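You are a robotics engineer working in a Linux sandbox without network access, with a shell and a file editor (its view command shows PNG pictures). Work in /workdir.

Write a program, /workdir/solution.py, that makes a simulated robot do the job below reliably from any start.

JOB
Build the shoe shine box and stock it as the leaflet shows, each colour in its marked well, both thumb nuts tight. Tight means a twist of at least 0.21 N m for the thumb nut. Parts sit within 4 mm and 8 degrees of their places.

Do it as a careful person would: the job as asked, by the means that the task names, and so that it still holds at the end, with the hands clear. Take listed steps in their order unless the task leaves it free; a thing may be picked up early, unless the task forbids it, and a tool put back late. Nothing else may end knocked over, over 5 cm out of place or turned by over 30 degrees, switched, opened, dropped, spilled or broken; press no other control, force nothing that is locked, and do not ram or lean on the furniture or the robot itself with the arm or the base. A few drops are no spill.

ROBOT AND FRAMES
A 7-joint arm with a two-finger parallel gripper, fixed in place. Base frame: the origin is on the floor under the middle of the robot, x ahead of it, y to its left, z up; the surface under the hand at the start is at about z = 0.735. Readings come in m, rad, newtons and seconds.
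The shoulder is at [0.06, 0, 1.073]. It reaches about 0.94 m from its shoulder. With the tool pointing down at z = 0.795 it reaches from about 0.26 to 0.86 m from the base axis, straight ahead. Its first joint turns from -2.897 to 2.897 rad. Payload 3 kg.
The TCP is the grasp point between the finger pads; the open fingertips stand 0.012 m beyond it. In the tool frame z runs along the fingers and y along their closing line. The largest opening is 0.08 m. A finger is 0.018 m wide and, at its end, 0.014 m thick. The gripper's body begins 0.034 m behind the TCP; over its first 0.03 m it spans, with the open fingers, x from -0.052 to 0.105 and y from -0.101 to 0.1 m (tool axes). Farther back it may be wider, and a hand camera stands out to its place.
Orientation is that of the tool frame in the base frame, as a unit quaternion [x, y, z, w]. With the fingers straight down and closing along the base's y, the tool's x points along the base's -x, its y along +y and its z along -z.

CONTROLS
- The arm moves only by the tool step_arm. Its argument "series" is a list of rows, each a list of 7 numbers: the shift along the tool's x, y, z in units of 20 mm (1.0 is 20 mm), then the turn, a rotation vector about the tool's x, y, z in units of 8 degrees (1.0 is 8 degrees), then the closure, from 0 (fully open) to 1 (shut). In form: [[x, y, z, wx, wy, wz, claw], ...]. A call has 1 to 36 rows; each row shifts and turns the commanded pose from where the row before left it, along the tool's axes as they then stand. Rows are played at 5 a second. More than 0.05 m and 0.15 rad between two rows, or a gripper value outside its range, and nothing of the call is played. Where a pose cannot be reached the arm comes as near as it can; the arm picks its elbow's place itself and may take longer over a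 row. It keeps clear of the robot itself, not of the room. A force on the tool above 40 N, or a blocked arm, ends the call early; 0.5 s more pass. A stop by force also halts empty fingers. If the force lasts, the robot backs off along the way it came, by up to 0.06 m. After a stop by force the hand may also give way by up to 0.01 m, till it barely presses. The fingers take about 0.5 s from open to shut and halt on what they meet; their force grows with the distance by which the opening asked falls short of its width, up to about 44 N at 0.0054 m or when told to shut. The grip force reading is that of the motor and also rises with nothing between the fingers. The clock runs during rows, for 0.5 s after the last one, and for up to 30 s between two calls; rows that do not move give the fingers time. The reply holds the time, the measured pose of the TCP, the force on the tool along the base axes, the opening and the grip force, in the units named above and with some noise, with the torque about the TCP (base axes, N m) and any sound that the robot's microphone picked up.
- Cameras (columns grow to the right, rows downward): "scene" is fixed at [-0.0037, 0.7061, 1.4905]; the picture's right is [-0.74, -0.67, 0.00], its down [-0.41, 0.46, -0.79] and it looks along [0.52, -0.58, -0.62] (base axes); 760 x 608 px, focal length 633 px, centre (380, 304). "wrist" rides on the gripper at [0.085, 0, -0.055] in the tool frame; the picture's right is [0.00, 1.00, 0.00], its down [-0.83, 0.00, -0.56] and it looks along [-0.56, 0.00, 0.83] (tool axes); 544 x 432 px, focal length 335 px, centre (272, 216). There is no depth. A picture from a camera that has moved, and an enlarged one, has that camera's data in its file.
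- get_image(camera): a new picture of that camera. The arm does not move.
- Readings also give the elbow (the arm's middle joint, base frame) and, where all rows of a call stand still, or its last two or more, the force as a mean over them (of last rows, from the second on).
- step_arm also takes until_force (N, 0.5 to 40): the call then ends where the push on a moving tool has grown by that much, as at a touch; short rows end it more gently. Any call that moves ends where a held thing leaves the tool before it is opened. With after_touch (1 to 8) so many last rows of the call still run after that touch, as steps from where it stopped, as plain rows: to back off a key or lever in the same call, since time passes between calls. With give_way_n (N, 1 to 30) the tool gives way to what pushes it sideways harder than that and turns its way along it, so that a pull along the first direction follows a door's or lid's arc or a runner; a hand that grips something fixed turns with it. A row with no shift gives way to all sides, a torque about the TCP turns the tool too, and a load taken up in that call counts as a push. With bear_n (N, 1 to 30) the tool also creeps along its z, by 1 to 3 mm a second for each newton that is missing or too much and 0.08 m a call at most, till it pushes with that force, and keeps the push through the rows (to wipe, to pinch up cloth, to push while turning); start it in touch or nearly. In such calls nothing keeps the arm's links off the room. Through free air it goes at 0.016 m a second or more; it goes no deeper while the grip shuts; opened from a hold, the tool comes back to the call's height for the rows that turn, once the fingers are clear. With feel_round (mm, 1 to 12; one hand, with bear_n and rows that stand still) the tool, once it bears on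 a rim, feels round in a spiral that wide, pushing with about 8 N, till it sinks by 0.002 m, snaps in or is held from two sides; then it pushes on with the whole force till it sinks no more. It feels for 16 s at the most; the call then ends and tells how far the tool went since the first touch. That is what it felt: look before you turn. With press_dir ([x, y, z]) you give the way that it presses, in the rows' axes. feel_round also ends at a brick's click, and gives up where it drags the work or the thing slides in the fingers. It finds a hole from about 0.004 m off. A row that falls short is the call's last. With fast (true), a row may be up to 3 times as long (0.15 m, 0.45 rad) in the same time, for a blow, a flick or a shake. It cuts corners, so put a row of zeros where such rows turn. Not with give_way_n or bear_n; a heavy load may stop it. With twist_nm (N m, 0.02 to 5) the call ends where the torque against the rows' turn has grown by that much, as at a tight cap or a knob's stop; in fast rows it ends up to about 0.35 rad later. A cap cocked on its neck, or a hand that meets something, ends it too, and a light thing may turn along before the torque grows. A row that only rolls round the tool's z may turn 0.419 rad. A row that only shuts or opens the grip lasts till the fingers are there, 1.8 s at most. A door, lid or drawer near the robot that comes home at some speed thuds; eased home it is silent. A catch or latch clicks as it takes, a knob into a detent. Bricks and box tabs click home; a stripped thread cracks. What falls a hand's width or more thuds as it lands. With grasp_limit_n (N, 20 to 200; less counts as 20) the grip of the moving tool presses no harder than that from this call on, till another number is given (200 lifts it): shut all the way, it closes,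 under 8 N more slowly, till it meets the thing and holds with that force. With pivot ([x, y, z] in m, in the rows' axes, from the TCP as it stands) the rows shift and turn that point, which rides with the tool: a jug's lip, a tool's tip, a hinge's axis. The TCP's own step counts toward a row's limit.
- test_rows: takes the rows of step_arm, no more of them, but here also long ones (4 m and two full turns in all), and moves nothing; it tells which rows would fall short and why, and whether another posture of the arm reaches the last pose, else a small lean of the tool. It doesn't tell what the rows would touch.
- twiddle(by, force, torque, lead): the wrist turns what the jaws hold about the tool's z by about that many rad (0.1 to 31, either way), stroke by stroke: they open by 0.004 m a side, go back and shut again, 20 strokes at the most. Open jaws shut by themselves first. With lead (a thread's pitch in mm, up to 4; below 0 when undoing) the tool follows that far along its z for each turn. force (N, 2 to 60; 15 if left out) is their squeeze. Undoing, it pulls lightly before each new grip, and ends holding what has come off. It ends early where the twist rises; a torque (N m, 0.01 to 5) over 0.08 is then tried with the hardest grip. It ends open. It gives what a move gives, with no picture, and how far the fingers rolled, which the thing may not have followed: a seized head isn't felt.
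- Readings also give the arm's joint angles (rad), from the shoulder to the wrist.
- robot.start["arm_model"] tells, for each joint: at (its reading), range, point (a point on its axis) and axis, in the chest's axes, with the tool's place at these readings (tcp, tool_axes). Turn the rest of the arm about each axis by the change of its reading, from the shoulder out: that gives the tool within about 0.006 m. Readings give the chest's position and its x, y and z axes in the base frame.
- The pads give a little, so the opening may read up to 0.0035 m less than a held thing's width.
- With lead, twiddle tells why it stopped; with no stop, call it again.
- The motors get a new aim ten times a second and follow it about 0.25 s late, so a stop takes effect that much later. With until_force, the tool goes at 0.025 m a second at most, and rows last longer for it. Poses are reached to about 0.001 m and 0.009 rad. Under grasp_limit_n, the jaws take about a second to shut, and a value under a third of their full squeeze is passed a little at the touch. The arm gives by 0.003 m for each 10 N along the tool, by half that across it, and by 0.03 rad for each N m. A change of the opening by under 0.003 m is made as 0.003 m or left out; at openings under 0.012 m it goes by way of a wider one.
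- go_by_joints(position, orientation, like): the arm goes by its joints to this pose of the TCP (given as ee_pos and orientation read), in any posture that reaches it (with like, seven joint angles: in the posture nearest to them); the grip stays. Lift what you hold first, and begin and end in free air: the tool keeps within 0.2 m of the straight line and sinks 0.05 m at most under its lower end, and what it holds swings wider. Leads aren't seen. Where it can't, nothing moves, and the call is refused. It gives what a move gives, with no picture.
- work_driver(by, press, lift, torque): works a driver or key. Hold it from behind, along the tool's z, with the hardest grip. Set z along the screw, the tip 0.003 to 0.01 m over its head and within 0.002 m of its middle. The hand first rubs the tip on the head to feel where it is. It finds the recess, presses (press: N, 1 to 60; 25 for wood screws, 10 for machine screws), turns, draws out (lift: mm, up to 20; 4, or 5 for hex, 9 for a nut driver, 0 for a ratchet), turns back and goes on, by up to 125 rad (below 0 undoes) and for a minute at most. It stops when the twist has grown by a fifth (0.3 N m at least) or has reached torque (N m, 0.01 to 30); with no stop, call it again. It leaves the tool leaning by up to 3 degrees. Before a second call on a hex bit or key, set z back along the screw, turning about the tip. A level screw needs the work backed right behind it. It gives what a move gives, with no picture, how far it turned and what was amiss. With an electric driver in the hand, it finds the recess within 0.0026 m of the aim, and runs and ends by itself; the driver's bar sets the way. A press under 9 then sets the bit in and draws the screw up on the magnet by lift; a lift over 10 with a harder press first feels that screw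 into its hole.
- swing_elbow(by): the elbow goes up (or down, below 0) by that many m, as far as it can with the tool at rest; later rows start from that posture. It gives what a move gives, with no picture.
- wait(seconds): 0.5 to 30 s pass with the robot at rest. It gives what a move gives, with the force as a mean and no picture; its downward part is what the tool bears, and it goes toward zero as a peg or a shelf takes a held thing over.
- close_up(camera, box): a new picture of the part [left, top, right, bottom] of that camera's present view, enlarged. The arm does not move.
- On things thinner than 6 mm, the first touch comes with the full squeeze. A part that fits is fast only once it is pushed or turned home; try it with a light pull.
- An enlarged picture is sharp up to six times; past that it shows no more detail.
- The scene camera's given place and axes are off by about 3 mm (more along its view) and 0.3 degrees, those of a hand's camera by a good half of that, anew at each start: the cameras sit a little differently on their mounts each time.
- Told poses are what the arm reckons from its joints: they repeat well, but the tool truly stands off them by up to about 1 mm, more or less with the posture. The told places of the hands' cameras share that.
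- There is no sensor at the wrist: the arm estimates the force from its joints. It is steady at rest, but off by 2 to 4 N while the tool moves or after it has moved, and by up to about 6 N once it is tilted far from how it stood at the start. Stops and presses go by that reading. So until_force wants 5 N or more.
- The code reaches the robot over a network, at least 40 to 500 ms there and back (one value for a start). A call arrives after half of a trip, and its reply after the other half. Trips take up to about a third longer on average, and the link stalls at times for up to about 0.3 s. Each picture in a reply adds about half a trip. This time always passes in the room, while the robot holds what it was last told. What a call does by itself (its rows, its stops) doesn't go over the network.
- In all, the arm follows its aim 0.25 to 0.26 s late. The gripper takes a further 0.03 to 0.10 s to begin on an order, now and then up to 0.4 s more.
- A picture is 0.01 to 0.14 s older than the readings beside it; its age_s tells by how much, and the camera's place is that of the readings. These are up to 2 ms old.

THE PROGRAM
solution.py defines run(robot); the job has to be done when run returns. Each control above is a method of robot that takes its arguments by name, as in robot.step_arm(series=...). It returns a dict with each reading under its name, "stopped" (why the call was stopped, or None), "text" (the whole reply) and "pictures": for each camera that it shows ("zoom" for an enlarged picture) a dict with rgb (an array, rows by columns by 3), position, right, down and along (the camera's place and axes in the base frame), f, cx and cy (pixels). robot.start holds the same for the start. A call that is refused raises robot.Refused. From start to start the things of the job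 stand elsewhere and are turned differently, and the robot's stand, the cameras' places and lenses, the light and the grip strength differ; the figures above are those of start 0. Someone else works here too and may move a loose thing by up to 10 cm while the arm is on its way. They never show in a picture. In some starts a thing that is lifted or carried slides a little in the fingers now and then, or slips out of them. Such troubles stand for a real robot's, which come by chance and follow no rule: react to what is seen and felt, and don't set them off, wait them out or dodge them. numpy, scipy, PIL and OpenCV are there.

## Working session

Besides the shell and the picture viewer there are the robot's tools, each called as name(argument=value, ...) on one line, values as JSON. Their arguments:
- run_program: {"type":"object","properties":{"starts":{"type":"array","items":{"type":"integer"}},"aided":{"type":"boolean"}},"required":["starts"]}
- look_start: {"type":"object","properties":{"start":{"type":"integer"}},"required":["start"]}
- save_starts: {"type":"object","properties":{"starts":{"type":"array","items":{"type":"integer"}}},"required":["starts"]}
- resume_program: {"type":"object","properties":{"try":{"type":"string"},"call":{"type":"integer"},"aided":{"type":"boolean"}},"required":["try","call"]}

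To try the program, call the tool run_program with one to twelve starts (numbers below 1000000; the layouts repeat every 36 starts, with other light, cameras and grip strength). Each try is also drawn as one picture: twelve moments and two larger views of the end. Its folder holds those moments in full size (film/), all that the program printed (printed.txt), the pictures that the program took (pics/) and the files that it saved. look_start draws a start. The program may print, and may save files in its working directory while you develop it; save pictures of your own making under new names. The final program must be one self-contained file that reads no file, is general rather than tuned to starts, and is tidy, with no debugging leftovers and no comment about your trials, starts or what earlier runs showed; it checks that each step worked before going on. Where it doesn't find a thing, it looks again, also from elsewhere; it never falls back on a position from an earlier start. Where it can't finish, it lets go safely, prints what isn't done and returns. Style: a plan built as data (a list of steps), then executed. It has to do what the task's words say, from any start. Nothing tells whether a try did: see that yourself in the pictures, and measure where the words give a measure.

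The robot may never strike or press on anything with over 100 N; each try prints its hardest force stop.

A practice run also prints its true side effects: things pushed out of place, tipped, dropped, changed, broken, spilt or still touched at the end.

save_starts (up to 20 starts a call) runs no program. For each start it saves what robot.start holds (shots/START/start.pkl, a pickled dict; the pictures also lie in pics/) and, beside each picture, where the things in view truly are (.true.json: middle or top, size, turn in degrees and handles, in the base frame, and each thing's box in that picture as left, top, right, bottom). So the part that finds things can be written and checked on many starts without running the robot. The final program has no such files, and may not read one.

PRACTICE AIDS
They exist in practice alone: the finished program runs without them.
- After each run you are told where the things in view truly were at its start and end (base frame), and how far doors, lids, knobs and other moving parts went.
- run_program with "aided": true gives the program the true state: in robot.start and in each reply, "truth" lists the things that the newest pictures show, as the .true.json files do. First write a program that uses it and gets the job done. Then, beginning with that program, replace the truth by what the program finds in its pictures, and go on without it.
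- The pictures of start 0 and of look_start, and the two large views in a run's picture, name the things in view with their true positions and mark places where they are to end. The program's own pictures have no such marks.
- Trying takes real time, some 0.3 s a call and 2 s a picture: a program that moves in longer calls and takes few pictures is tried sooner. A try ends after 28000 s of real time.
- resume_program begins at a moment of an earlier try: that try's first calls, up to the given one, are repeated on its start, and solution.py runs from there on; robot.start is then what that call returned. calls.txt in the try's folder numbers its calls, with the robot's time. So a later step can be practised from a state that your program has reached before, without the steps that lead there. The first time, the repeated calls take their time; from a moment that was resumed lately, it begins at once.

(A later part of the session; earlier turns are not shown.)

```bash
cd /workdir; ls; wc -l src/*; cat dev/build.sh; cat src/a_head.py src/b_shapes.py
```

```text
__pycache__
dev
pics
runs
shots
solution.py
src
start0
   127 src/a_head.py
   170 src/b_shapes.py
   145 src/c_arm.py
   159 src/d_sight.py
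   218 src/e_search.py
   227 src/f_things.py
   223 src/g_plan.py
   337 src/h_scene.py
   418 src/i_work.py
    50 src/y_job.py
     5 src/z_run.py
  2079 total
# usage: [RESUME=state] [FIRST=n] [LAST=n] [EXTRA=file] sh dev/build.sh
cd /workdir
( cat src/[a-y]_*.py; echo "RESUME='$RESUME'; FIRST=${FIRST:-0}; LAST=${LAST:-99}; CAP=${CAP:-1300}; DROP=[$DROP]; SKIP=[$SKIP]"; cat dev/harness.py; [ -n "$EXTRA" ] && cat $EXTRA ) > solution.py
python -m py_compile solution.py
"""Builds and stocks the shoe shine box in the order of its leaflet.

Every thing is a known shape whose pose is fitted to the hand camera's pictures. Grasps are chosen by sampling
and checked for reach and clearance; a part is aligned by eye just above its place and then set down by touch.
Lengths are in metres, angles in radians, poses are 4 x 4 matrices in the base frame.
"""
import itertools
from collections import Counter, namedtuple
from dataclasses import dataclass, field

import cv2
import numpy as np
from scipy.optimize import linear_sum_assignment
from scipy.spatial import ConvexHull
from scipy.spatial.transform import Rotation

MM = 0.001
DEG = np.pi / 180
TABLE = 0.735
OPEN = 0.08
X, Y, Z = np.eye(3)


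class Trouble(Exception):
    """A step did not go as meant; it may be tried again."""


# ---------------------------------------------------------------------------------------------- geometry

def unit(v):
    return v / np.maximum(np.linalg.norm(v, axis=-1, keepdims=True), 1e-12)


def turn(vector):
    """Rotation matrices of rotation vectors."""
    vector = np.asarray(vector, float)
    return Rotation.from_rotvec(vector.reshape(-1, 3)).as_matrix().reshape(vector.shape[:-1] + (3, 3))


def turn_vector(R):
    return Rotation.from_matrix(R.reshape(-1, 3, 3)).as_rotvec().reshape(R.shape[:-2] + (3,))


def pose(p=(0, 0, 0), R=np.eye(3)):
    p, R = np.asarray(p, float), np.asarray(R, float)
    T = np.zeros(np.broadcast_shapes(p.shape[:-1], R.shape[:-2]) + (4, 4))
    T[..., :3, :3], T[..., :3, 3], T[..., 3, 3] = R, p, 1
    return T


def spin(angle, axis=Z):
    return pose(R=turn(np.multiply.outer(angle, axis)))


def flat(x, y, yaw, z=TABLE):
    return pose(np.stack(np.broadcast_arrays(x, y, z), -1)) @ spin(yaw)


def inverse(T):
    R = np.swapaxes(T[..., :3, :3], -1, -2)
    return pose(-(R @ T[..., :3, 3:])[..., 0], R)


def carry(T, points):
    """Points (n, 3) of a frame, expressed in the frame's parent."""
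    return points @ np.swapaxes(T[..., :3, :3], -1, -2) + T[..., None, :3, 3]


def place(T, point):
    return T[..., :3, :3] @ np.asarray(point, float) + T[..., :3, 3]


def shifted(T, by):
    return pose(by) @ T


def nudged(T, step):
    """The pose moved by a shift and a rotation vector, both in its own axes."""
    return T @ pose(step[..., :3], turn(step[..., 3:]))


def between(A, B, share):
    share = np.asarray(share, float)[..., None]
    return pose(A[:3, 3] + share * (B[:3, 3] - A[:3, 3]), A[:3, :3] @ turn(share * turn_vector(A[:3, :3].T @ B[:3, :3])))


def gap_between(A, B):
    """Distance and angle from one pose to another."""
    return np.linalg.norm(A[:3, 3] - B[:3, 3]), np.linalg.norm(turn_vector(A[:3, :3].T @ B[:3, :3]))


def steps_between(A, B, stride):
    """Poses from A on to B, at most stride and 0.12 rad apart."""
    distance, angle = gap_between(A, B)
    count = int(np.ceil(max(distance / stride, angle / 0.12, 1)))
    return between(A, B, np.arange(1, count + 1) / count)


def heading(v):
    return np.arctan2(v[..., 1], v[..., 0])


def level(angle):
    return np.stack([np.cos(angle), np.sin(angle), np.zeros_like(angle)], -1)


def angle_between(a, b):
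    return np.arccos(np.clip((unit(a) * unit(b)).sum(-1), -1, 1))


def tip_onto(a, b):
    """The smallest rotation that takes direction a to direction b."""
    return turn(unit(np.cross(a, b) + 1e-9 * Y) * angle_between(a, b)[..., None])


def grid(*axes):
    return [a.ravel() for a in np.meshgrid(*axes, indexing="ij")]


def around(count):
    return np.arange(count) * 2 * np.pi / count


def tool_axes(yaw, lean=0.0):
    """Fingers down, the camera looking towards yaw, the fingertips swung that way by lean."""
    return turn(np.multiply.outer(yaw, Z)) @ turn(np.multiply.outer(np.pi - lean, Y))



# ---------------------------------------------------------------------------------------------- shapes

def box(xs, ys, zs):
    return np.stack(grid(xs, ys, zs), 1).astype(float)


def ring(radius, z, x=0, y=0, count=24):
    return radius * level(around(count)) + (x, y, z)


def lathe(profile, x=0, y=0):
    """The pieces of a turned body, from its (radius, height) pairs."""
    return [np.concatenate([ring(*low, x, y), ring(*high, x, y)]) for low, high in zip(profile, profile[1:]) if high[1] > low[1]]


def slab(outline, zs):
    """A level plate from one half of its outline."""
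    return np.concatenate([box((x,), (-y, y), zs) for x, y in outline])


def mirrored(corners, xs=(1, -1), ys=(1, -1)):
    return [corners * (x, y, 1) for x in xs for y in ys]


class Shape:
    """A rigid thing, given in millimetres as convex pieces.

    The edges of its blocks, the outline of its turned profile, its circles (radius, z, x, y) and its printed
    circles show in pictures; plain pieces only take up room.
    """

    def __init__(self, blocks=(), profile=(), circles=(), printed=(), plain=(), spacing=5):
        self.profile = np.array(profile, float).reshape(-1, 2) * MM
        self.spacing = spacing * MM
        hulls = [ConvexHull(corners * MM) for corners in [*blocks, *lathe(profile), *plain]]
        self.planes = [np.unique(np.round(hull.equations, 7) + 0.0, axis=0) for hull in hulls]
        self.bounds = np.array([(hull.min_bound, hull.max_bound) for hull in hulls])
        self.low, self.high = self.bounds[:, 0].min(0), self.bounds[:, 1].max(0)
        self.middle = (self.low + self.high) / 2
        self.corners = np.concatenate([hull.points for hull in hulls])
        creases = [crease for hull, planes in zip(hulls[:len(blocks)], self.planes) for crease in self._creases(hull, planes)]
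        self.rims = np.concatenate([np.zeros((0, 3, 3)), *creases, *self._turned_rims()])
        lines = [np.column_stack([c[:, 0], unit(np.cross(c[:, 1], c[:, 2])), np.zeros(len(c))]) for c in creases]
        for circle in [*profile, *circles, *printed]:
            points = ring(*circle, count=max(10, int(7 * circle[0] / spacing)) + 8 * bool(profile)) * MM
            lines.append(np.column_stack([points, unit(np.cross(Z, points - points.mean(0))), [circle in printed] * len(points)]))
        self.lines = np.concatenate([np.zeros((0, 7)), *lines])
        self.skin, self.normals = self._skin(hulls)

    def _line(self, a, b):
        count = max(2, int(np.linalg.norm(b - a) / self.spacing))
        return a + (b - a) * ((np.arange(count) + 0.8) / (count + 0.6))[:, None]

    def _creases(self, hull, planes):
        """For each edge of a block, points on it with the normals of the two faces that meet there."""
        on = (np.abs(hull.points @ planes[:, :3].T + planes[:, 3]) < 0.01 * MM).astype(int)
        for i, j in np.argwhere(np.triu(on @ on.T, 1) >= 2):
            faces = planes[on[i] * on[j] > 0][:2, :3]
            yield np.array([(point, *faces) for point in self._line(hull.points[i], hull.points[j])])

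    def _turned_rims(self):
        """The same for the turned profile, taken as a body of twenty facets."""
        corners = np.array([(r, 0, z) for r, z in self.profile])
        if len(corners) == 0:
            return
        normals = np.array([-Z, *unit(np.cross(Y, np.diff(corners, axis=0))), Z])
        rims = [(corner, below, above) for corner, below, above in zip(corners, normals, normals[1:]) if np.cross(above, below)[1] > 0]
        for a, b, normal in zip(corners, corners[1:], normals[1:]):
            if b[2] > a[2]:
                rims += [(point, *turn(np.outer([-9 * DEG, 9 * DEG], Z)) @ normal) for point in self._line(a, b)]
        yield from carry(spin(around(20)), np.reshape(rims, (-1, 3))).reshape(20, -1, 3, 3)

    def _skin(self, hulls):
        """Points spread over the outer surface, with their normals."""
        rows = []
        for hull in hulls:
            for corners, plane in zip(hull.points[hull.simplices], hull.equations):
                count = int(np.ptp(corners, axis=0).max() / self.spacing * 2) + 2
                a, b = grid(*[np.linspace(0, 1, count)] * 2)
                points = np.stack([a, b, 1 - a - b], 1)[a + b < 1.001] @ corners
                rows.append(np.hstack([points, np.tile(plane[:3], (len(points), 1))]))
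        rows = np.concatenate(rows)
        rows = rows[self.distance(rows[:, :3] + 0.3 * MM * rows[:, 3:]) > 0.1 * MM]
        rows = rows[np.argsort(-np.linalg.norm(rows[:, :3] - self.middle, axis=1), kind="stable")]
        cells = np.round(np.hstack([(rows[:, :3] - self.middle) / self.spacing, rows[:, 3:] * 0.75]))
        rows = rows[np.unique(cells, axis=0, return_index=True)[1]]
        return rows[:, :3], rows[:, 3:]

    def distance(self, points, within=0.02):
        """How far points lie outside, never overestimated and capped at within."""
        distance = np.full(len(points), within)
        near = np.flatnonzero(((points > self.low - within) & (points < self.high + within)).all(1))
        for planes, (low, high) in zip(self.planes, self.bounds):
            close = near[((points[near] > low - within) & (points[near] < high + within)).all(1)]
            distance[close] = np.minimum(distance[close], (points[close] @ planes[:, :3].T + planes[:, 3]).max(1))
        return distance

    def hides(self, eye, points, margin=-0.3 * MM):
        """Which points the shape, grown by margin, hides from the eye."""
        hidden = np.zeros(len(points), bool)
        for planes in self.planes:
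            slope = (points - eye) @ planes[:, :3].T
            crossing = (margin - planes[:, :3] @ eye - planes[:, 3]) / np.where(slope == 0, 1e-12, slope)
            enters, leaves = np.where(slope < 0, crossing, 0).max(1), np.where(slope < 0, 1, crossing).min(1)
            hidden |= np.maximum(enters, 0) < np.minimum(leaves, 1)
        return hidden

    def edges(self, eye):
        """Points on the edges that the eye sees, the edges' directions, and which are printed lines."""
        lines = [self.lines]
        for (r0, z0), (r1, z1) in zip(self.profile, self.profile[1:]):
            cosine = (r0 + (r1 - r0) * (eye[2] - z0) / (z1 - z0)) / np.hypot(*eye[:2]) if z1 > z0 else 1
            for side in (1, -1) if abs(cosine) < 1 else ():
                out = level(heading(eye) + side * np.arccos(cosine))
                a, b = r0 * out + z0 * Z, r1 * out + z1 * Z
                lines.append([(*point, *unit(b - a), 0) for point in self._line(a, b)])
        lines = np.concatenate(lines)
        lines = lines[~self.hides(eye, lines[:, :3], -0.15 * MM)]
        return lines[:, :3], lines[:, 3:6], lines[:, 6] > 0


TIN_WELLS = [(88, 0), (38, 36), (38, -36)]
BOTTLE_WELLS = [(-88, 34), (-88, -34)]
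DAUBER_WELLS = [(-38, 0), (-38, 42), (-38, -42)]
STUDS = [(-122, 0), (122, 0)]
POST = [((133.4, 140.45), (63.3, 70.35)), ((133.4, 157), (79.8, 87)), ((149.85, 157), (63.3, 87)), ((140.45, 152), (70.2, 82))]

BASE = Shape(
    blocks=[box((-160, 160), (-90, 90), (0, 13)), box((-112, -14), (-62, 62), (13, 30)), box((9, 115), (-63, 63), (13, 35.7)),
            *[piece for xs, ys in POST for piece in mirrored(box(xs, ys, (13, 67.8)))]],
    circles=[*[(22.85, 35.7, *well) for well in TIN_WELLS], *[(15.7, 30, *well) for well in BOTTLE_WELLS],
             *[(7.63, 30, *well) for well in DAUBER_WELLS], *[(4, 30.3, x + 26, y) for x, y in BOTTLE_WELLS],
             *[(4, 30.3, x + 16, y) for x, y in DAUBER_WELLS]],
    plain=[*[piece for stud in STUDS for piece in lathe([(5, 13), (5, 167)], *stud)],
           *mirrored(box((140.8, 156.6), (70.6, 86.6), (13, 68.2)))], spacing=6)
TIN = Shape(profile=[(21.9, 1.2), (22, 10.9), (21.9, 20.4)], printed=[(17.8, 21)], plain=lathe([(20.5, 0), (20.5, 21)]), spacing=3.5)
LID = Shape(profile=[(22, 10.9), (21.8, 20.7)], spacing=4)
BOTTLE = Shape(profile=[(15, 2), (15, 62), (8.8, 70.5), (10.4, 74), (10.4, 91.5)], plain=lathe([(13, 0), (14, 2)]), spacing=3.5)
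DAUBER = Shape(profile=[(6.9, 1.5), (6.9, 50), (12, 57.8), (12, 72.4), (9.8, 72.4), (10.5, 87.5)], plain=lathe([(5.5, 0), (6, 2)]),
               spacing=3.5)
BRUSH = Shape(profile=[(12, 60), (12, 72.4), (10.5, 87.5)], spacing=4)
NUT = Shape(profile=[(9, 0), (9, 4.9), (14.7, 4.9), (14.7, 16)], circles=[(4.3, 16), (4.3, 0)], spacing=3)
SIDE = Shape(blocks=[box((-139, 139), (-4, 4), (0, 52)), *mirrored(box((4.7, 11.4), (4, 10), (0, 52)), ys=[1])])
SIDE_PLATE = Shape(blocks=[box((-139, 139), (-4, 4), (0, 52))])
DIVIDER = Shape(blocks=[box((-70, 70), (-4, 4), (0, 52))])
END = Shape(blocks=[np.concatenate([box((-68.5, 68.5), (-4, 4), (0, 56)), box((-30, 30), (-4, 4), (125,))])])
SOLE_PLATES = [slab([(-82.3, 4), (-78.5, 12), (-71, 20), (-44.7, 20)], (12, 17.3)),
               slab([(-20, 15), (35, 24.3), (72, 17), (81, 10), (86, 3)], (12, 17))]
SOLE = Shape(blocks=[np.concatenate(SOLE_PLATES)])
REST = Shape(blocks=[box((-155, 155), (-27, 27), (0, 12)), *SOLE_PLATES], circles=[(4.85, 12, *stud) for stud in STUDS], spacing=3.5)

# The rack's frame is that of the foot rest in it. A slot is its panel, its middle and how far from that its two pairs of jaws stand.
SLOTS = [(SIDE, 0, -103, 110), (SIDE, 0, -148, 110), (DIVIDER, 0, -60, 50), (END, 79, 58, 45), (END, -79, 58, 45)]
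RACK = Shape(blocks=[box((-160, 160), (-170, 80), (-18, -10))], spacing=8,
             plain=[jaw + (x, y, 0) for _, x, y, out in SLOTS for jaw in mirrored(box((out - 11.5, out + 11.5), (5, 10.5), (-10, 4)))])
TRAY = Shape(blocks=[box((-125, 125), (-160, 160), (0, 8)), box((-95, 95), (28, 62), (8, 24.5))],
             circles=[(8, 24.5, x, 45) for x in (-70, 0, 70)], spacing=8)
LEAFLET = Shape(blocks=[np.concatenate([box((-210, 210), (0, 1), (4,)), box((-210, 210), (147, 148), (260,))])],
                plain=[np.concatenate([box((-210, 210), (2, 175), (0,)), box((-210, 210), (149,), (258,))])], spacing=25)
LEAFLET_FOOT = Shape(blocks=[np.concatenate([box((-210, 210), (0, 1), (4,)), box((-210, 210), (55, 56), (100,))])], spacing=10)

FINGER = Shape(plain=[box((-9, 9), (0, 14), (-7, 12)),
                      np.concatenate([box((-9, 9), (1, 15), (-7,)), box((-10.5, 10.5), (2, 27), (-25, -34))])], spacing=5)
PALM = Shape(plain=[np.concatenate([box((-19, 19), (-101, 101), (-34,)), box((-26, 26), (-102, 102), (-60, -112)),
                                    box((-31.6, 31.6), (-40, 40), (-100, -112))]),
                    box((-53, -29), (-16, 16), (-83, -46))], spacing=11)
CAMERA = Shape(plain=[box((73, 108), (-13, 13), (-83, -49)),
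                      np.concatenate([box((25, 35), (-5, 5), (-99, -89)), box((75, 85), (-5, 5), (-77, -67))])], spacing=11)
```

```bash
cd /workdir; cat src/c_arm.py src/d_sight.py
```

```text
# ---------------------------------------------------------------------------------------------- the arm

class Chain:
    """Kinematics of the arm, for many postures at once."""

    REST = np.array([0, 0, 0, 2.2, 0, 1.0, 0])

    def __init__(self, model, chest):
        self.at, self.axes = np.array(model["at"]), unit(np.array(model["axis"]))
        self.points = np.array(model["point"]) + chest
        self.low, self.high = np.array(model["range"]).T
        self.tool = pose(np.array(model["tcp"]) + chest, Rotation.from_matrix(np.transpose(model["tool_axes"])).as_matrix())
        self.shoulder = self.points[0]
        self.cross = np.cross(np.eye(3), self.axes[:, None])

    def forward(self, q):
        """Tool poses, and each joint's point and axis."""
        R, p = np.tile(np.eye(3), (len(q), 1, 1)), np.zeros((len(q), 3))
        points, axes = [], []
        for K, point, axis, angle in zip(self.cross, self.points, self.axes, (q - self.at).T[..., None, None]):
            points.append(R @ point + p)
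            axes.append(R @ axis)
            R = R @ (np.eye(3) + np.sin(angle) * K + (1 - np.cos(angle)) * (K @ K))
            p = points[-1] - R @ point
        return pose(p, R) @ self.tool, np.stack(points, 1), np.stack(axes, 1)

    def solve(self, goals, q, rounds=25, relax=0.0):
        """Postures near q that reach the goals, and which of them do. Relax keeps the joints off their stops."""
        q = np.array(np.broadcast_to(q, (len(goals), 7)))
        for left in range(rounds, -1, -1):
            T, points, axes = self.forward(q)
            spins = 0.3 * turn_vector(goals[:, :3, :3] @ np.swapaxes(T[:, :3, :3], 1, 2))
            error = np.concatenate([goals[:, :3, 3] - T[:, :3, 3], spins], 1)
            if left == 0:
                return q, np.linalg.norm(error, axis=1) < 0.5 * MM
            J = np.concatenate([np.cross(axes, T[:, None, :3, 3] - points), 0.3 * axes], 2)
            pull = np.maximum(self.low + 0.5 - q, 0) - np.maximum(q - self.high + 0.5, 0)
            pull[:, 2] -= 0.3 * q[:, 2]
            pull *= relax * (left > 5)
            rest = error - np.einsum("nij,ni->nj", J, pull)
            step = pull + (J @ np.linalg.solve(np.swapaxes(J, 1, 2) @ J + 2e-4 * np.eye(6), rest[..., None]))[..., 0]
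            q = np.clip(q + step / np.maximum(1, np.abs(step).max(1, keepdims=True) / 0.4), self.low, self.high)

    def postures(self, goals):
        """An elbow-up posture for each goal, and how far its joints keep from their stops (below 0: no reach)."""
        best, room = np.zeros((len(goals), 7)), np.full(len(goals), -1.0)
        for roll in (0.0, 1.5, -1.5):
            todo = np.flatnonzero(room < 0.25)
            if len(todo) == 0:
                break
            q = np.tile(self.REST, (len(todo), 1))
            q[:, 0], q[:, 4] = heading(place(goals[todo], -0.2 * Z) - self.shoulder), roll
            off = np.swapaxes(self.forward(q)[0][:, :3, :3], 1, 2) @ goals[todo, :3, :3]
            twist = np.arctan2(off[:, 1, 0] - off[:, 0, 1], off[:, 0, 0] + off[:, 1, 1])
            middle = (self.low[6] + self.high[6]) / 2
            q[:, 6] = (twist - middle + np.pi) % (2 * np.pi) - np.pi + middle
            q, reached = self.solve(goals[todo], q, 30, relax=0.4)
            found = np.where(reached, self.room(q), -1)
            better = found > room[todo]
            best[todo[better]], room[todo[better]] = q[better], found[better]
        return best, room

    def room(self, q):
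        """The least angle left to a stop; a nearly straight elbow and a far swung one count as stops."""
        stops = np.minimum(q - self.low, self.high - q).min(-1)
        return np.minimum.reduce([stops, q[..., 3] - 0.55, 1.9 - np.abs(q[..., 2]), 1.9 - np.abs(q[..., 4]) + 0.6])


class Arm:
    """Moves the tool to poses. Rows are steps from the commanded pose, so that pose is kept beside the measured one."""

    def __init__(self, robot):
        self.robot = robot
        self.chain = Chain(robot.start["arm_model"], np.round(robot.start["chest position"], 3))
        self.claw, self.trim = 0.0, np.eye(3)
        self.note(robot.start)
        self.aim = self.before = self.tool

    def note(self, reply):
        self.reply = reply
        self.q, self.gap = np.array(reply["joint angles"]), reply["finger_gap"]
        self.force = np.array(reply.get("mean force", reply["ft_force"]))
        told = Rotation.from_quat(reply["orientation"]).as_matrix()
        finer = self.chain.forward(self.q[None])[0][0, :3, :3]
        self.read_axes = finer if np.abs(finer - told).max() < 0.006 else told
        self.tool = pose(reply["ee_pos"], self.read_axes @ self.trim)
        return reply["stopped"]

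    def retrim(self, axes):
        """Takes the tool's axes from a finer source; later readings go on from there."""
        self.trim, self.tool = self.read_axes.T @ axes, pose(self.tool[:3, 3], axes)

    def call(self, control, **arguments):
        self.before = self.tool
        try:
            return self.note(getattr(self.robot, control)(**arguments))
        except self.robot.Refused as refusal:
            raise Trouble(f"{control} was refused: {refusal}") from None

    def follow(self, poses, **options):
        """Plays one row for each pose; returns why it stopped early, if it did."""
        for first in range(0, len(poses), 36):
            rows = []
            for T in poses[first:first + 36]:
                step = inverse(self.aim) @ T
                rows.append([*(step[:3, 3] / 0.02).tolist(), *(turn_vector(step[:3, :3]) / (8 * DEG)).tolist(), self.claw])
                self.aim = T
            try:
                stopped = self.call("step_arm", series=rows, **options)
            finally:
                distance, angle = gap_between(self.aim, self.tool)
                if distance > 2.5 * MM or angle > 0.02:
                    self.aim = self.tool
            if stopped:
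                self.aim = self.tool
                return stopped
        return None

    def move(self, goal, stride=0.03, rest=0, **options):
        """A straight move, eased in and out where it is long."""
        way = list(steps_between(self.aim, goal, stride))
        if stride > 0.01 and gap_between(self.aim, goal)[0] > 0.015:
            way = [between(self.aim, way[0], 0.35), *way[:-1], between(goal, [self.aim, *way][-2], 0.3), goal]
        return self.follow(way + [goal] * rest, **options)

    def jump(self, q):
        """Goes to a posture by the joints, or, if that is refused, by rows along the same way."""
        way = self.chain.forward(np.linspace(self.q, q, 3 + int(np.abs(q - self.q).sum() / 0.12)))[0]
        goal = way[-1]
        try:
            stopped = self.call("go_by_joints", position=goal[:3, 3].tolist(), like=q.tolist(),
                                orientation=Rotation.from_matrix(goal[:3, :3]).as_quat().tolist())
        except Trouble:
            return self.follow([T for a, b in zip(way, way[1:]) for T in steps_between(a, b, 0.045)])
        self.aim = self.tool if stopped or gap_between(goal, self.tool)[0] > 2.5 * MM else goal
        return stopped

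    def grip(self, gap, rows=1, **options):
        self.claw = float(np.clip(1 - gap / OPEN, 0, 1))
        return self.follow([self.aim] * rows, **options)

    def pause(self, seconds=0.5):
        self.call("wait", seconds=seconds)



# ---------------------------------------------------------------------------------------------- seeing

def hand_pieces(tool, gap):
    """The hand as shapes with their poses."""
    return [(PALM, tool), *[(FINGER, tool @ spin(side) @ pose(gap / 2 * Y)) for side in (0, np.pi)]]


def camera_pose(picture):
    axes = np.transpose([picture[name] for name in ("right", "down", "along")])
    return pose(picture["position"], Rotation.from_matrix(axes).as_matrix())


class View:
    """One picture of the hand camera, which rides on the tool at the pose lens."""

    def __init__(self, picture, tool, gap, lens):
        self.rgb, self.tool, self.gap, self.pose = picture["rgb"], tool, gap, tool @ lens
        self.f, self.centre = picture["f"], np.array([picture["cx"], picture["cy"]]) - 0.5
        self.blurs = {}

    @property
    def eye(self):
        return self.pose[:3, 3]

    def blurred(self, sigma):
        sigma = 0.7 * 1.2 ** np.round(np.log(np.clip(sigma / 0.7, 1, 4)) / np.log(1.2))
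        if sigma not in self.blurs:
            self.blurs = {**dict(list(self.blurs.items())[-1:]), sigma: cv2.GaussianBlur(self.rgb.astype(np.float32), (0, 0), sigma)}
        return self.blurs[sigma]

    def project(self, points):
        lens = np.array([[self.f, 0, self.centre[0]], [0, self.f, self.centre[1]], Z]) @ inverse(self.pose)[:3]
        local = lens[:, :3].astype(points.dtype) @ points.reshape(-1, 3).T + lens[:, 3:].astype(points.dtype)
        return np.stack(local[:2] / np.maximum(local[2], MM), -1).reshape(points.shape[:-1] + (2,))

    def frames(self, pixels, border=2):
        return ((pixels > border) & (pixels < np.array(self.rgb.shape[1::-1]) - 1 - border)).all(-1)

    def shows(self, points, blockers=()):
        """Which points lie in the picture, with neither the hand nor a blocker (shape, pose) in front."""
        seen = self.frames(self.project(points))
        for margin, pieces in ((1.5 * MM, hand_pieces(self.tool, self.gap)), (0.7 * MM, blockers)):
            for shape, T in pieces:
                seen[seen] = ~shape.hides(place(inverse(T), self.eye), carry(inverse(T), points[seen]), margin)
        return seen


def sample(image, pixels):
    """The image's values at pixels (rows, columns, 2)."""
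    return cv2.remap(image, pixels.astype(np.float32), None, cv2.INTER_LINEAR, borderMode=cv2.BORDER_REPLICATE)


def sample_many(image, pixels):
    return np.concatenate([sample(image, pixels[first:first + 30000]) for first in range(0, len(pixels), 30000)])


Marks = namedtuple("Marks", "points across pixel offsets strengths")


def edge_marks(view, shape, T, blockers, reach):
    """For each visible edge point of the shape, the colour steps that the picture has within reach across the edge."""
    points, directions, printed = shape.edges(place(inverse(T), view.eye))
    points, directions = carry(T, points), directions @ T[:3, :3].T
    seen = view.shows(points, blockers) & (np.linalg.norm(np.cross(unit(points - view.eye), directions), axis=1) > 0.25)
    points, directions, printed = points[seen], directions[seen], printed[seen]
    if len(points) == 0:
        return Marks(points, points, np.zeros(0), np.zeros((0, 31)), np.zeros((0, 31)))
    across = unit(np.cross(points - view.eye, directions))
    pixels = view.project(points)
    sideways, along = [(view.project(points + 0.1 * MM * way) - pixels) / (0.1 * MM) for way in (across, directions)]
    pixel = 1 / np.linalg.norm(sideways, axis=1)
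    stride = np.maximum(reach / 16, 0.6 * pixel)[:, None]
    steps = np.arange(-18, 19)
    track = pixels[:, None] + (steps * stride)[..., None] * sideways[:, None]
    image = view.blurred(np.median(stride[:, 0] / pixel))
    colours = np.mean([sample(image, track + k * unit(along)[:, None]) for k in (-2.4, -1.2, 0, 1.2, 2.4)], 0)
    slope, ridge = colours[:, 3:-1] - colours[:, 1:-3], colours[:, 2:-2] - (colours[:, 4:] + colours[:, :-4]) / 2
    change = np.linalg.norm(np.where(printed[:, None, None], ridge, slope), axis=2)
    before, here, after = change[:, :-2], change[:, 1:-1], change[:, 2:]
    peak = (here > before) & (here >= after) & view.frames(track[:, 3:-3], 0)
    offsets = (steps[3:-3] + peak * 0.5 * (before - after) / np.minimum(before - 2 * here + after, -1e-6)) * stride
    contrast = (here / (4 + 0.06 * colours[:, 3:-3].mean(2))) ** 2
    return Marks(points, across, pixel, offsets, peak * contrast / (1 + contrast))


def agree(marks, slopes, leeway, start, reach):
    """The step that lays the edges on their marks, held towards start by the leeway of each of its values."""
    step = np.zeros(len(leeway))
    noise = np.hypot(0.6 * marks.pixel, 0.2 * MM)
    for share in (0.5, 0.35, 0.25, 0.18, 0.12, 0.12):
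        spread = np.maximum(share * reach, 1.3 * noise)
        miss = marks.offsets - (slopes @ step)[:, None]
        belief = marks.strengths * np.exp(-0.5 * (miss / spread[:, None]) ** 2)
        belief = belief ** 2 / ((belief ** 2).sum(1, keepdims=True) + 0.05)
        weighted = slopes / (spread ** 2)[:, None]
        step = np.linalg.solve(weighted.T @ (slopes * belief.sum(1)[:, None]) + np.diag(leeway ** -2.0),
                               weighted.T @ (belief * marks.offsets).sum(1) + start / leeway ** 2)
    miss = (marks.offsets - (slopes @ step)[:, None]) / (1.6 * noise[:, None])
    return step, (marks.strengths * np.exp(-0.5 * miss ** 2)).max(1)


def slopes_of(marks, T):
    """How far each edge point moves across its edge as the frame T is nudged."""
    return np.hstack([marks.across @ T[:3, :3], np.cross(marks.points - T[:3, 3], marks.across) @ T[:3, :3]])


def step_between(A, B):
    D = inverse(A) @ B
    return np.concatenate([D[:3, 3], turn_vector(D[:3, :3])])


def joined(marks):
    return Marks(*(np.concatenate(part) for part in zip(*marks)))


class Fit(namedtuple("Fit", "pose quality count")):
    """A pose, the share of its edge points that the pictures show, and their number."""

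    @property
    def weight(self):
        return self.quality * self.count / (self.count + 60)


def fit(shape, T, views, leeway, blockers=(), reaches=(5, 3, 1.5, 1.5), centre=None):
    """The pose near T at which the shape's edges lie on those in the views, and the share of them that do.

    The leeway is in millimetres and degrees, along and about the axes of the centre, a frame that is fixed to the shape.
    """
    leeway, centre = np.array(leeway) * np.repeat([MM, DEG], 3) + 1e-7, pose(shape.middle) if centre is None else centre
    first = T = T @ centre
    for reach in reaches:
        marks = joined(edge_marks(view, shape, T @ inverse(centre), blockers, reach * MM) for view in views)
        step, matches = agree(marks, slopes_of(marks, T), leeway, step_between(T, first), reach * MM)
        T = nudged(T, step)
    return Fit(T @ inverse(centre), matches.sum() / (len(matches) + 3), len(matches))


def best_fit(shape, starts, views, leeway, blockers=(), centre=None):
    """The best of the fits from many starting poses."""
    rough = sorted((fit(shape, T, views, leeway, (), (5, 3), centre) for T in starts), key=lambda f: -f.weight)
    kept = leaders(carry(np.array([f.pose for f in rough]), shape.corners), -np.arange(len(rough), dtype=float), MM, 5)
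    return max((fit(shape, rough[i].pose, views, leeway, blockers, (3, 2, 1.5, 1), centre) for i in kept), key=lambda f: f.weight)


def calibrate(T, views, blockers):
    """Fits the base together with the camera's place on its mount; corrects the views and returns both."""
    leeway = np.array([20, 20, 0.5, 0.02, 0.02, 10, 3, 3, 3, 0.3, 0.3, 0.3]) * np.tile(np.repeat([MM, DEG], 3), 2)
    first, mount = T, pose()
    for reach in np.array([8, 5, 3, 2, 1.5, 1.5]) * MM:
        marks = [edge_marks(view, BASE, T, blockers, reach) for view in views]
        slopes = np.concatenate([np.hstack([slopes_of(m, T), -slopes_of(m, view.pose)]) for m, view in zip(marks, views)])
        start = np.concatenate([step_between(T, first), step_between(mount, pose())])
        step, matches = agree(joined(marks), slopes, leeway, start, reach)
        T, mount = nudged(T, step[:6]), nudged(mount, step[6:])
        for view in views:
            view.pose = nudged(view.pose, step[6:])
    return Fit(T, matches.mean(), len(matches)), mount
```

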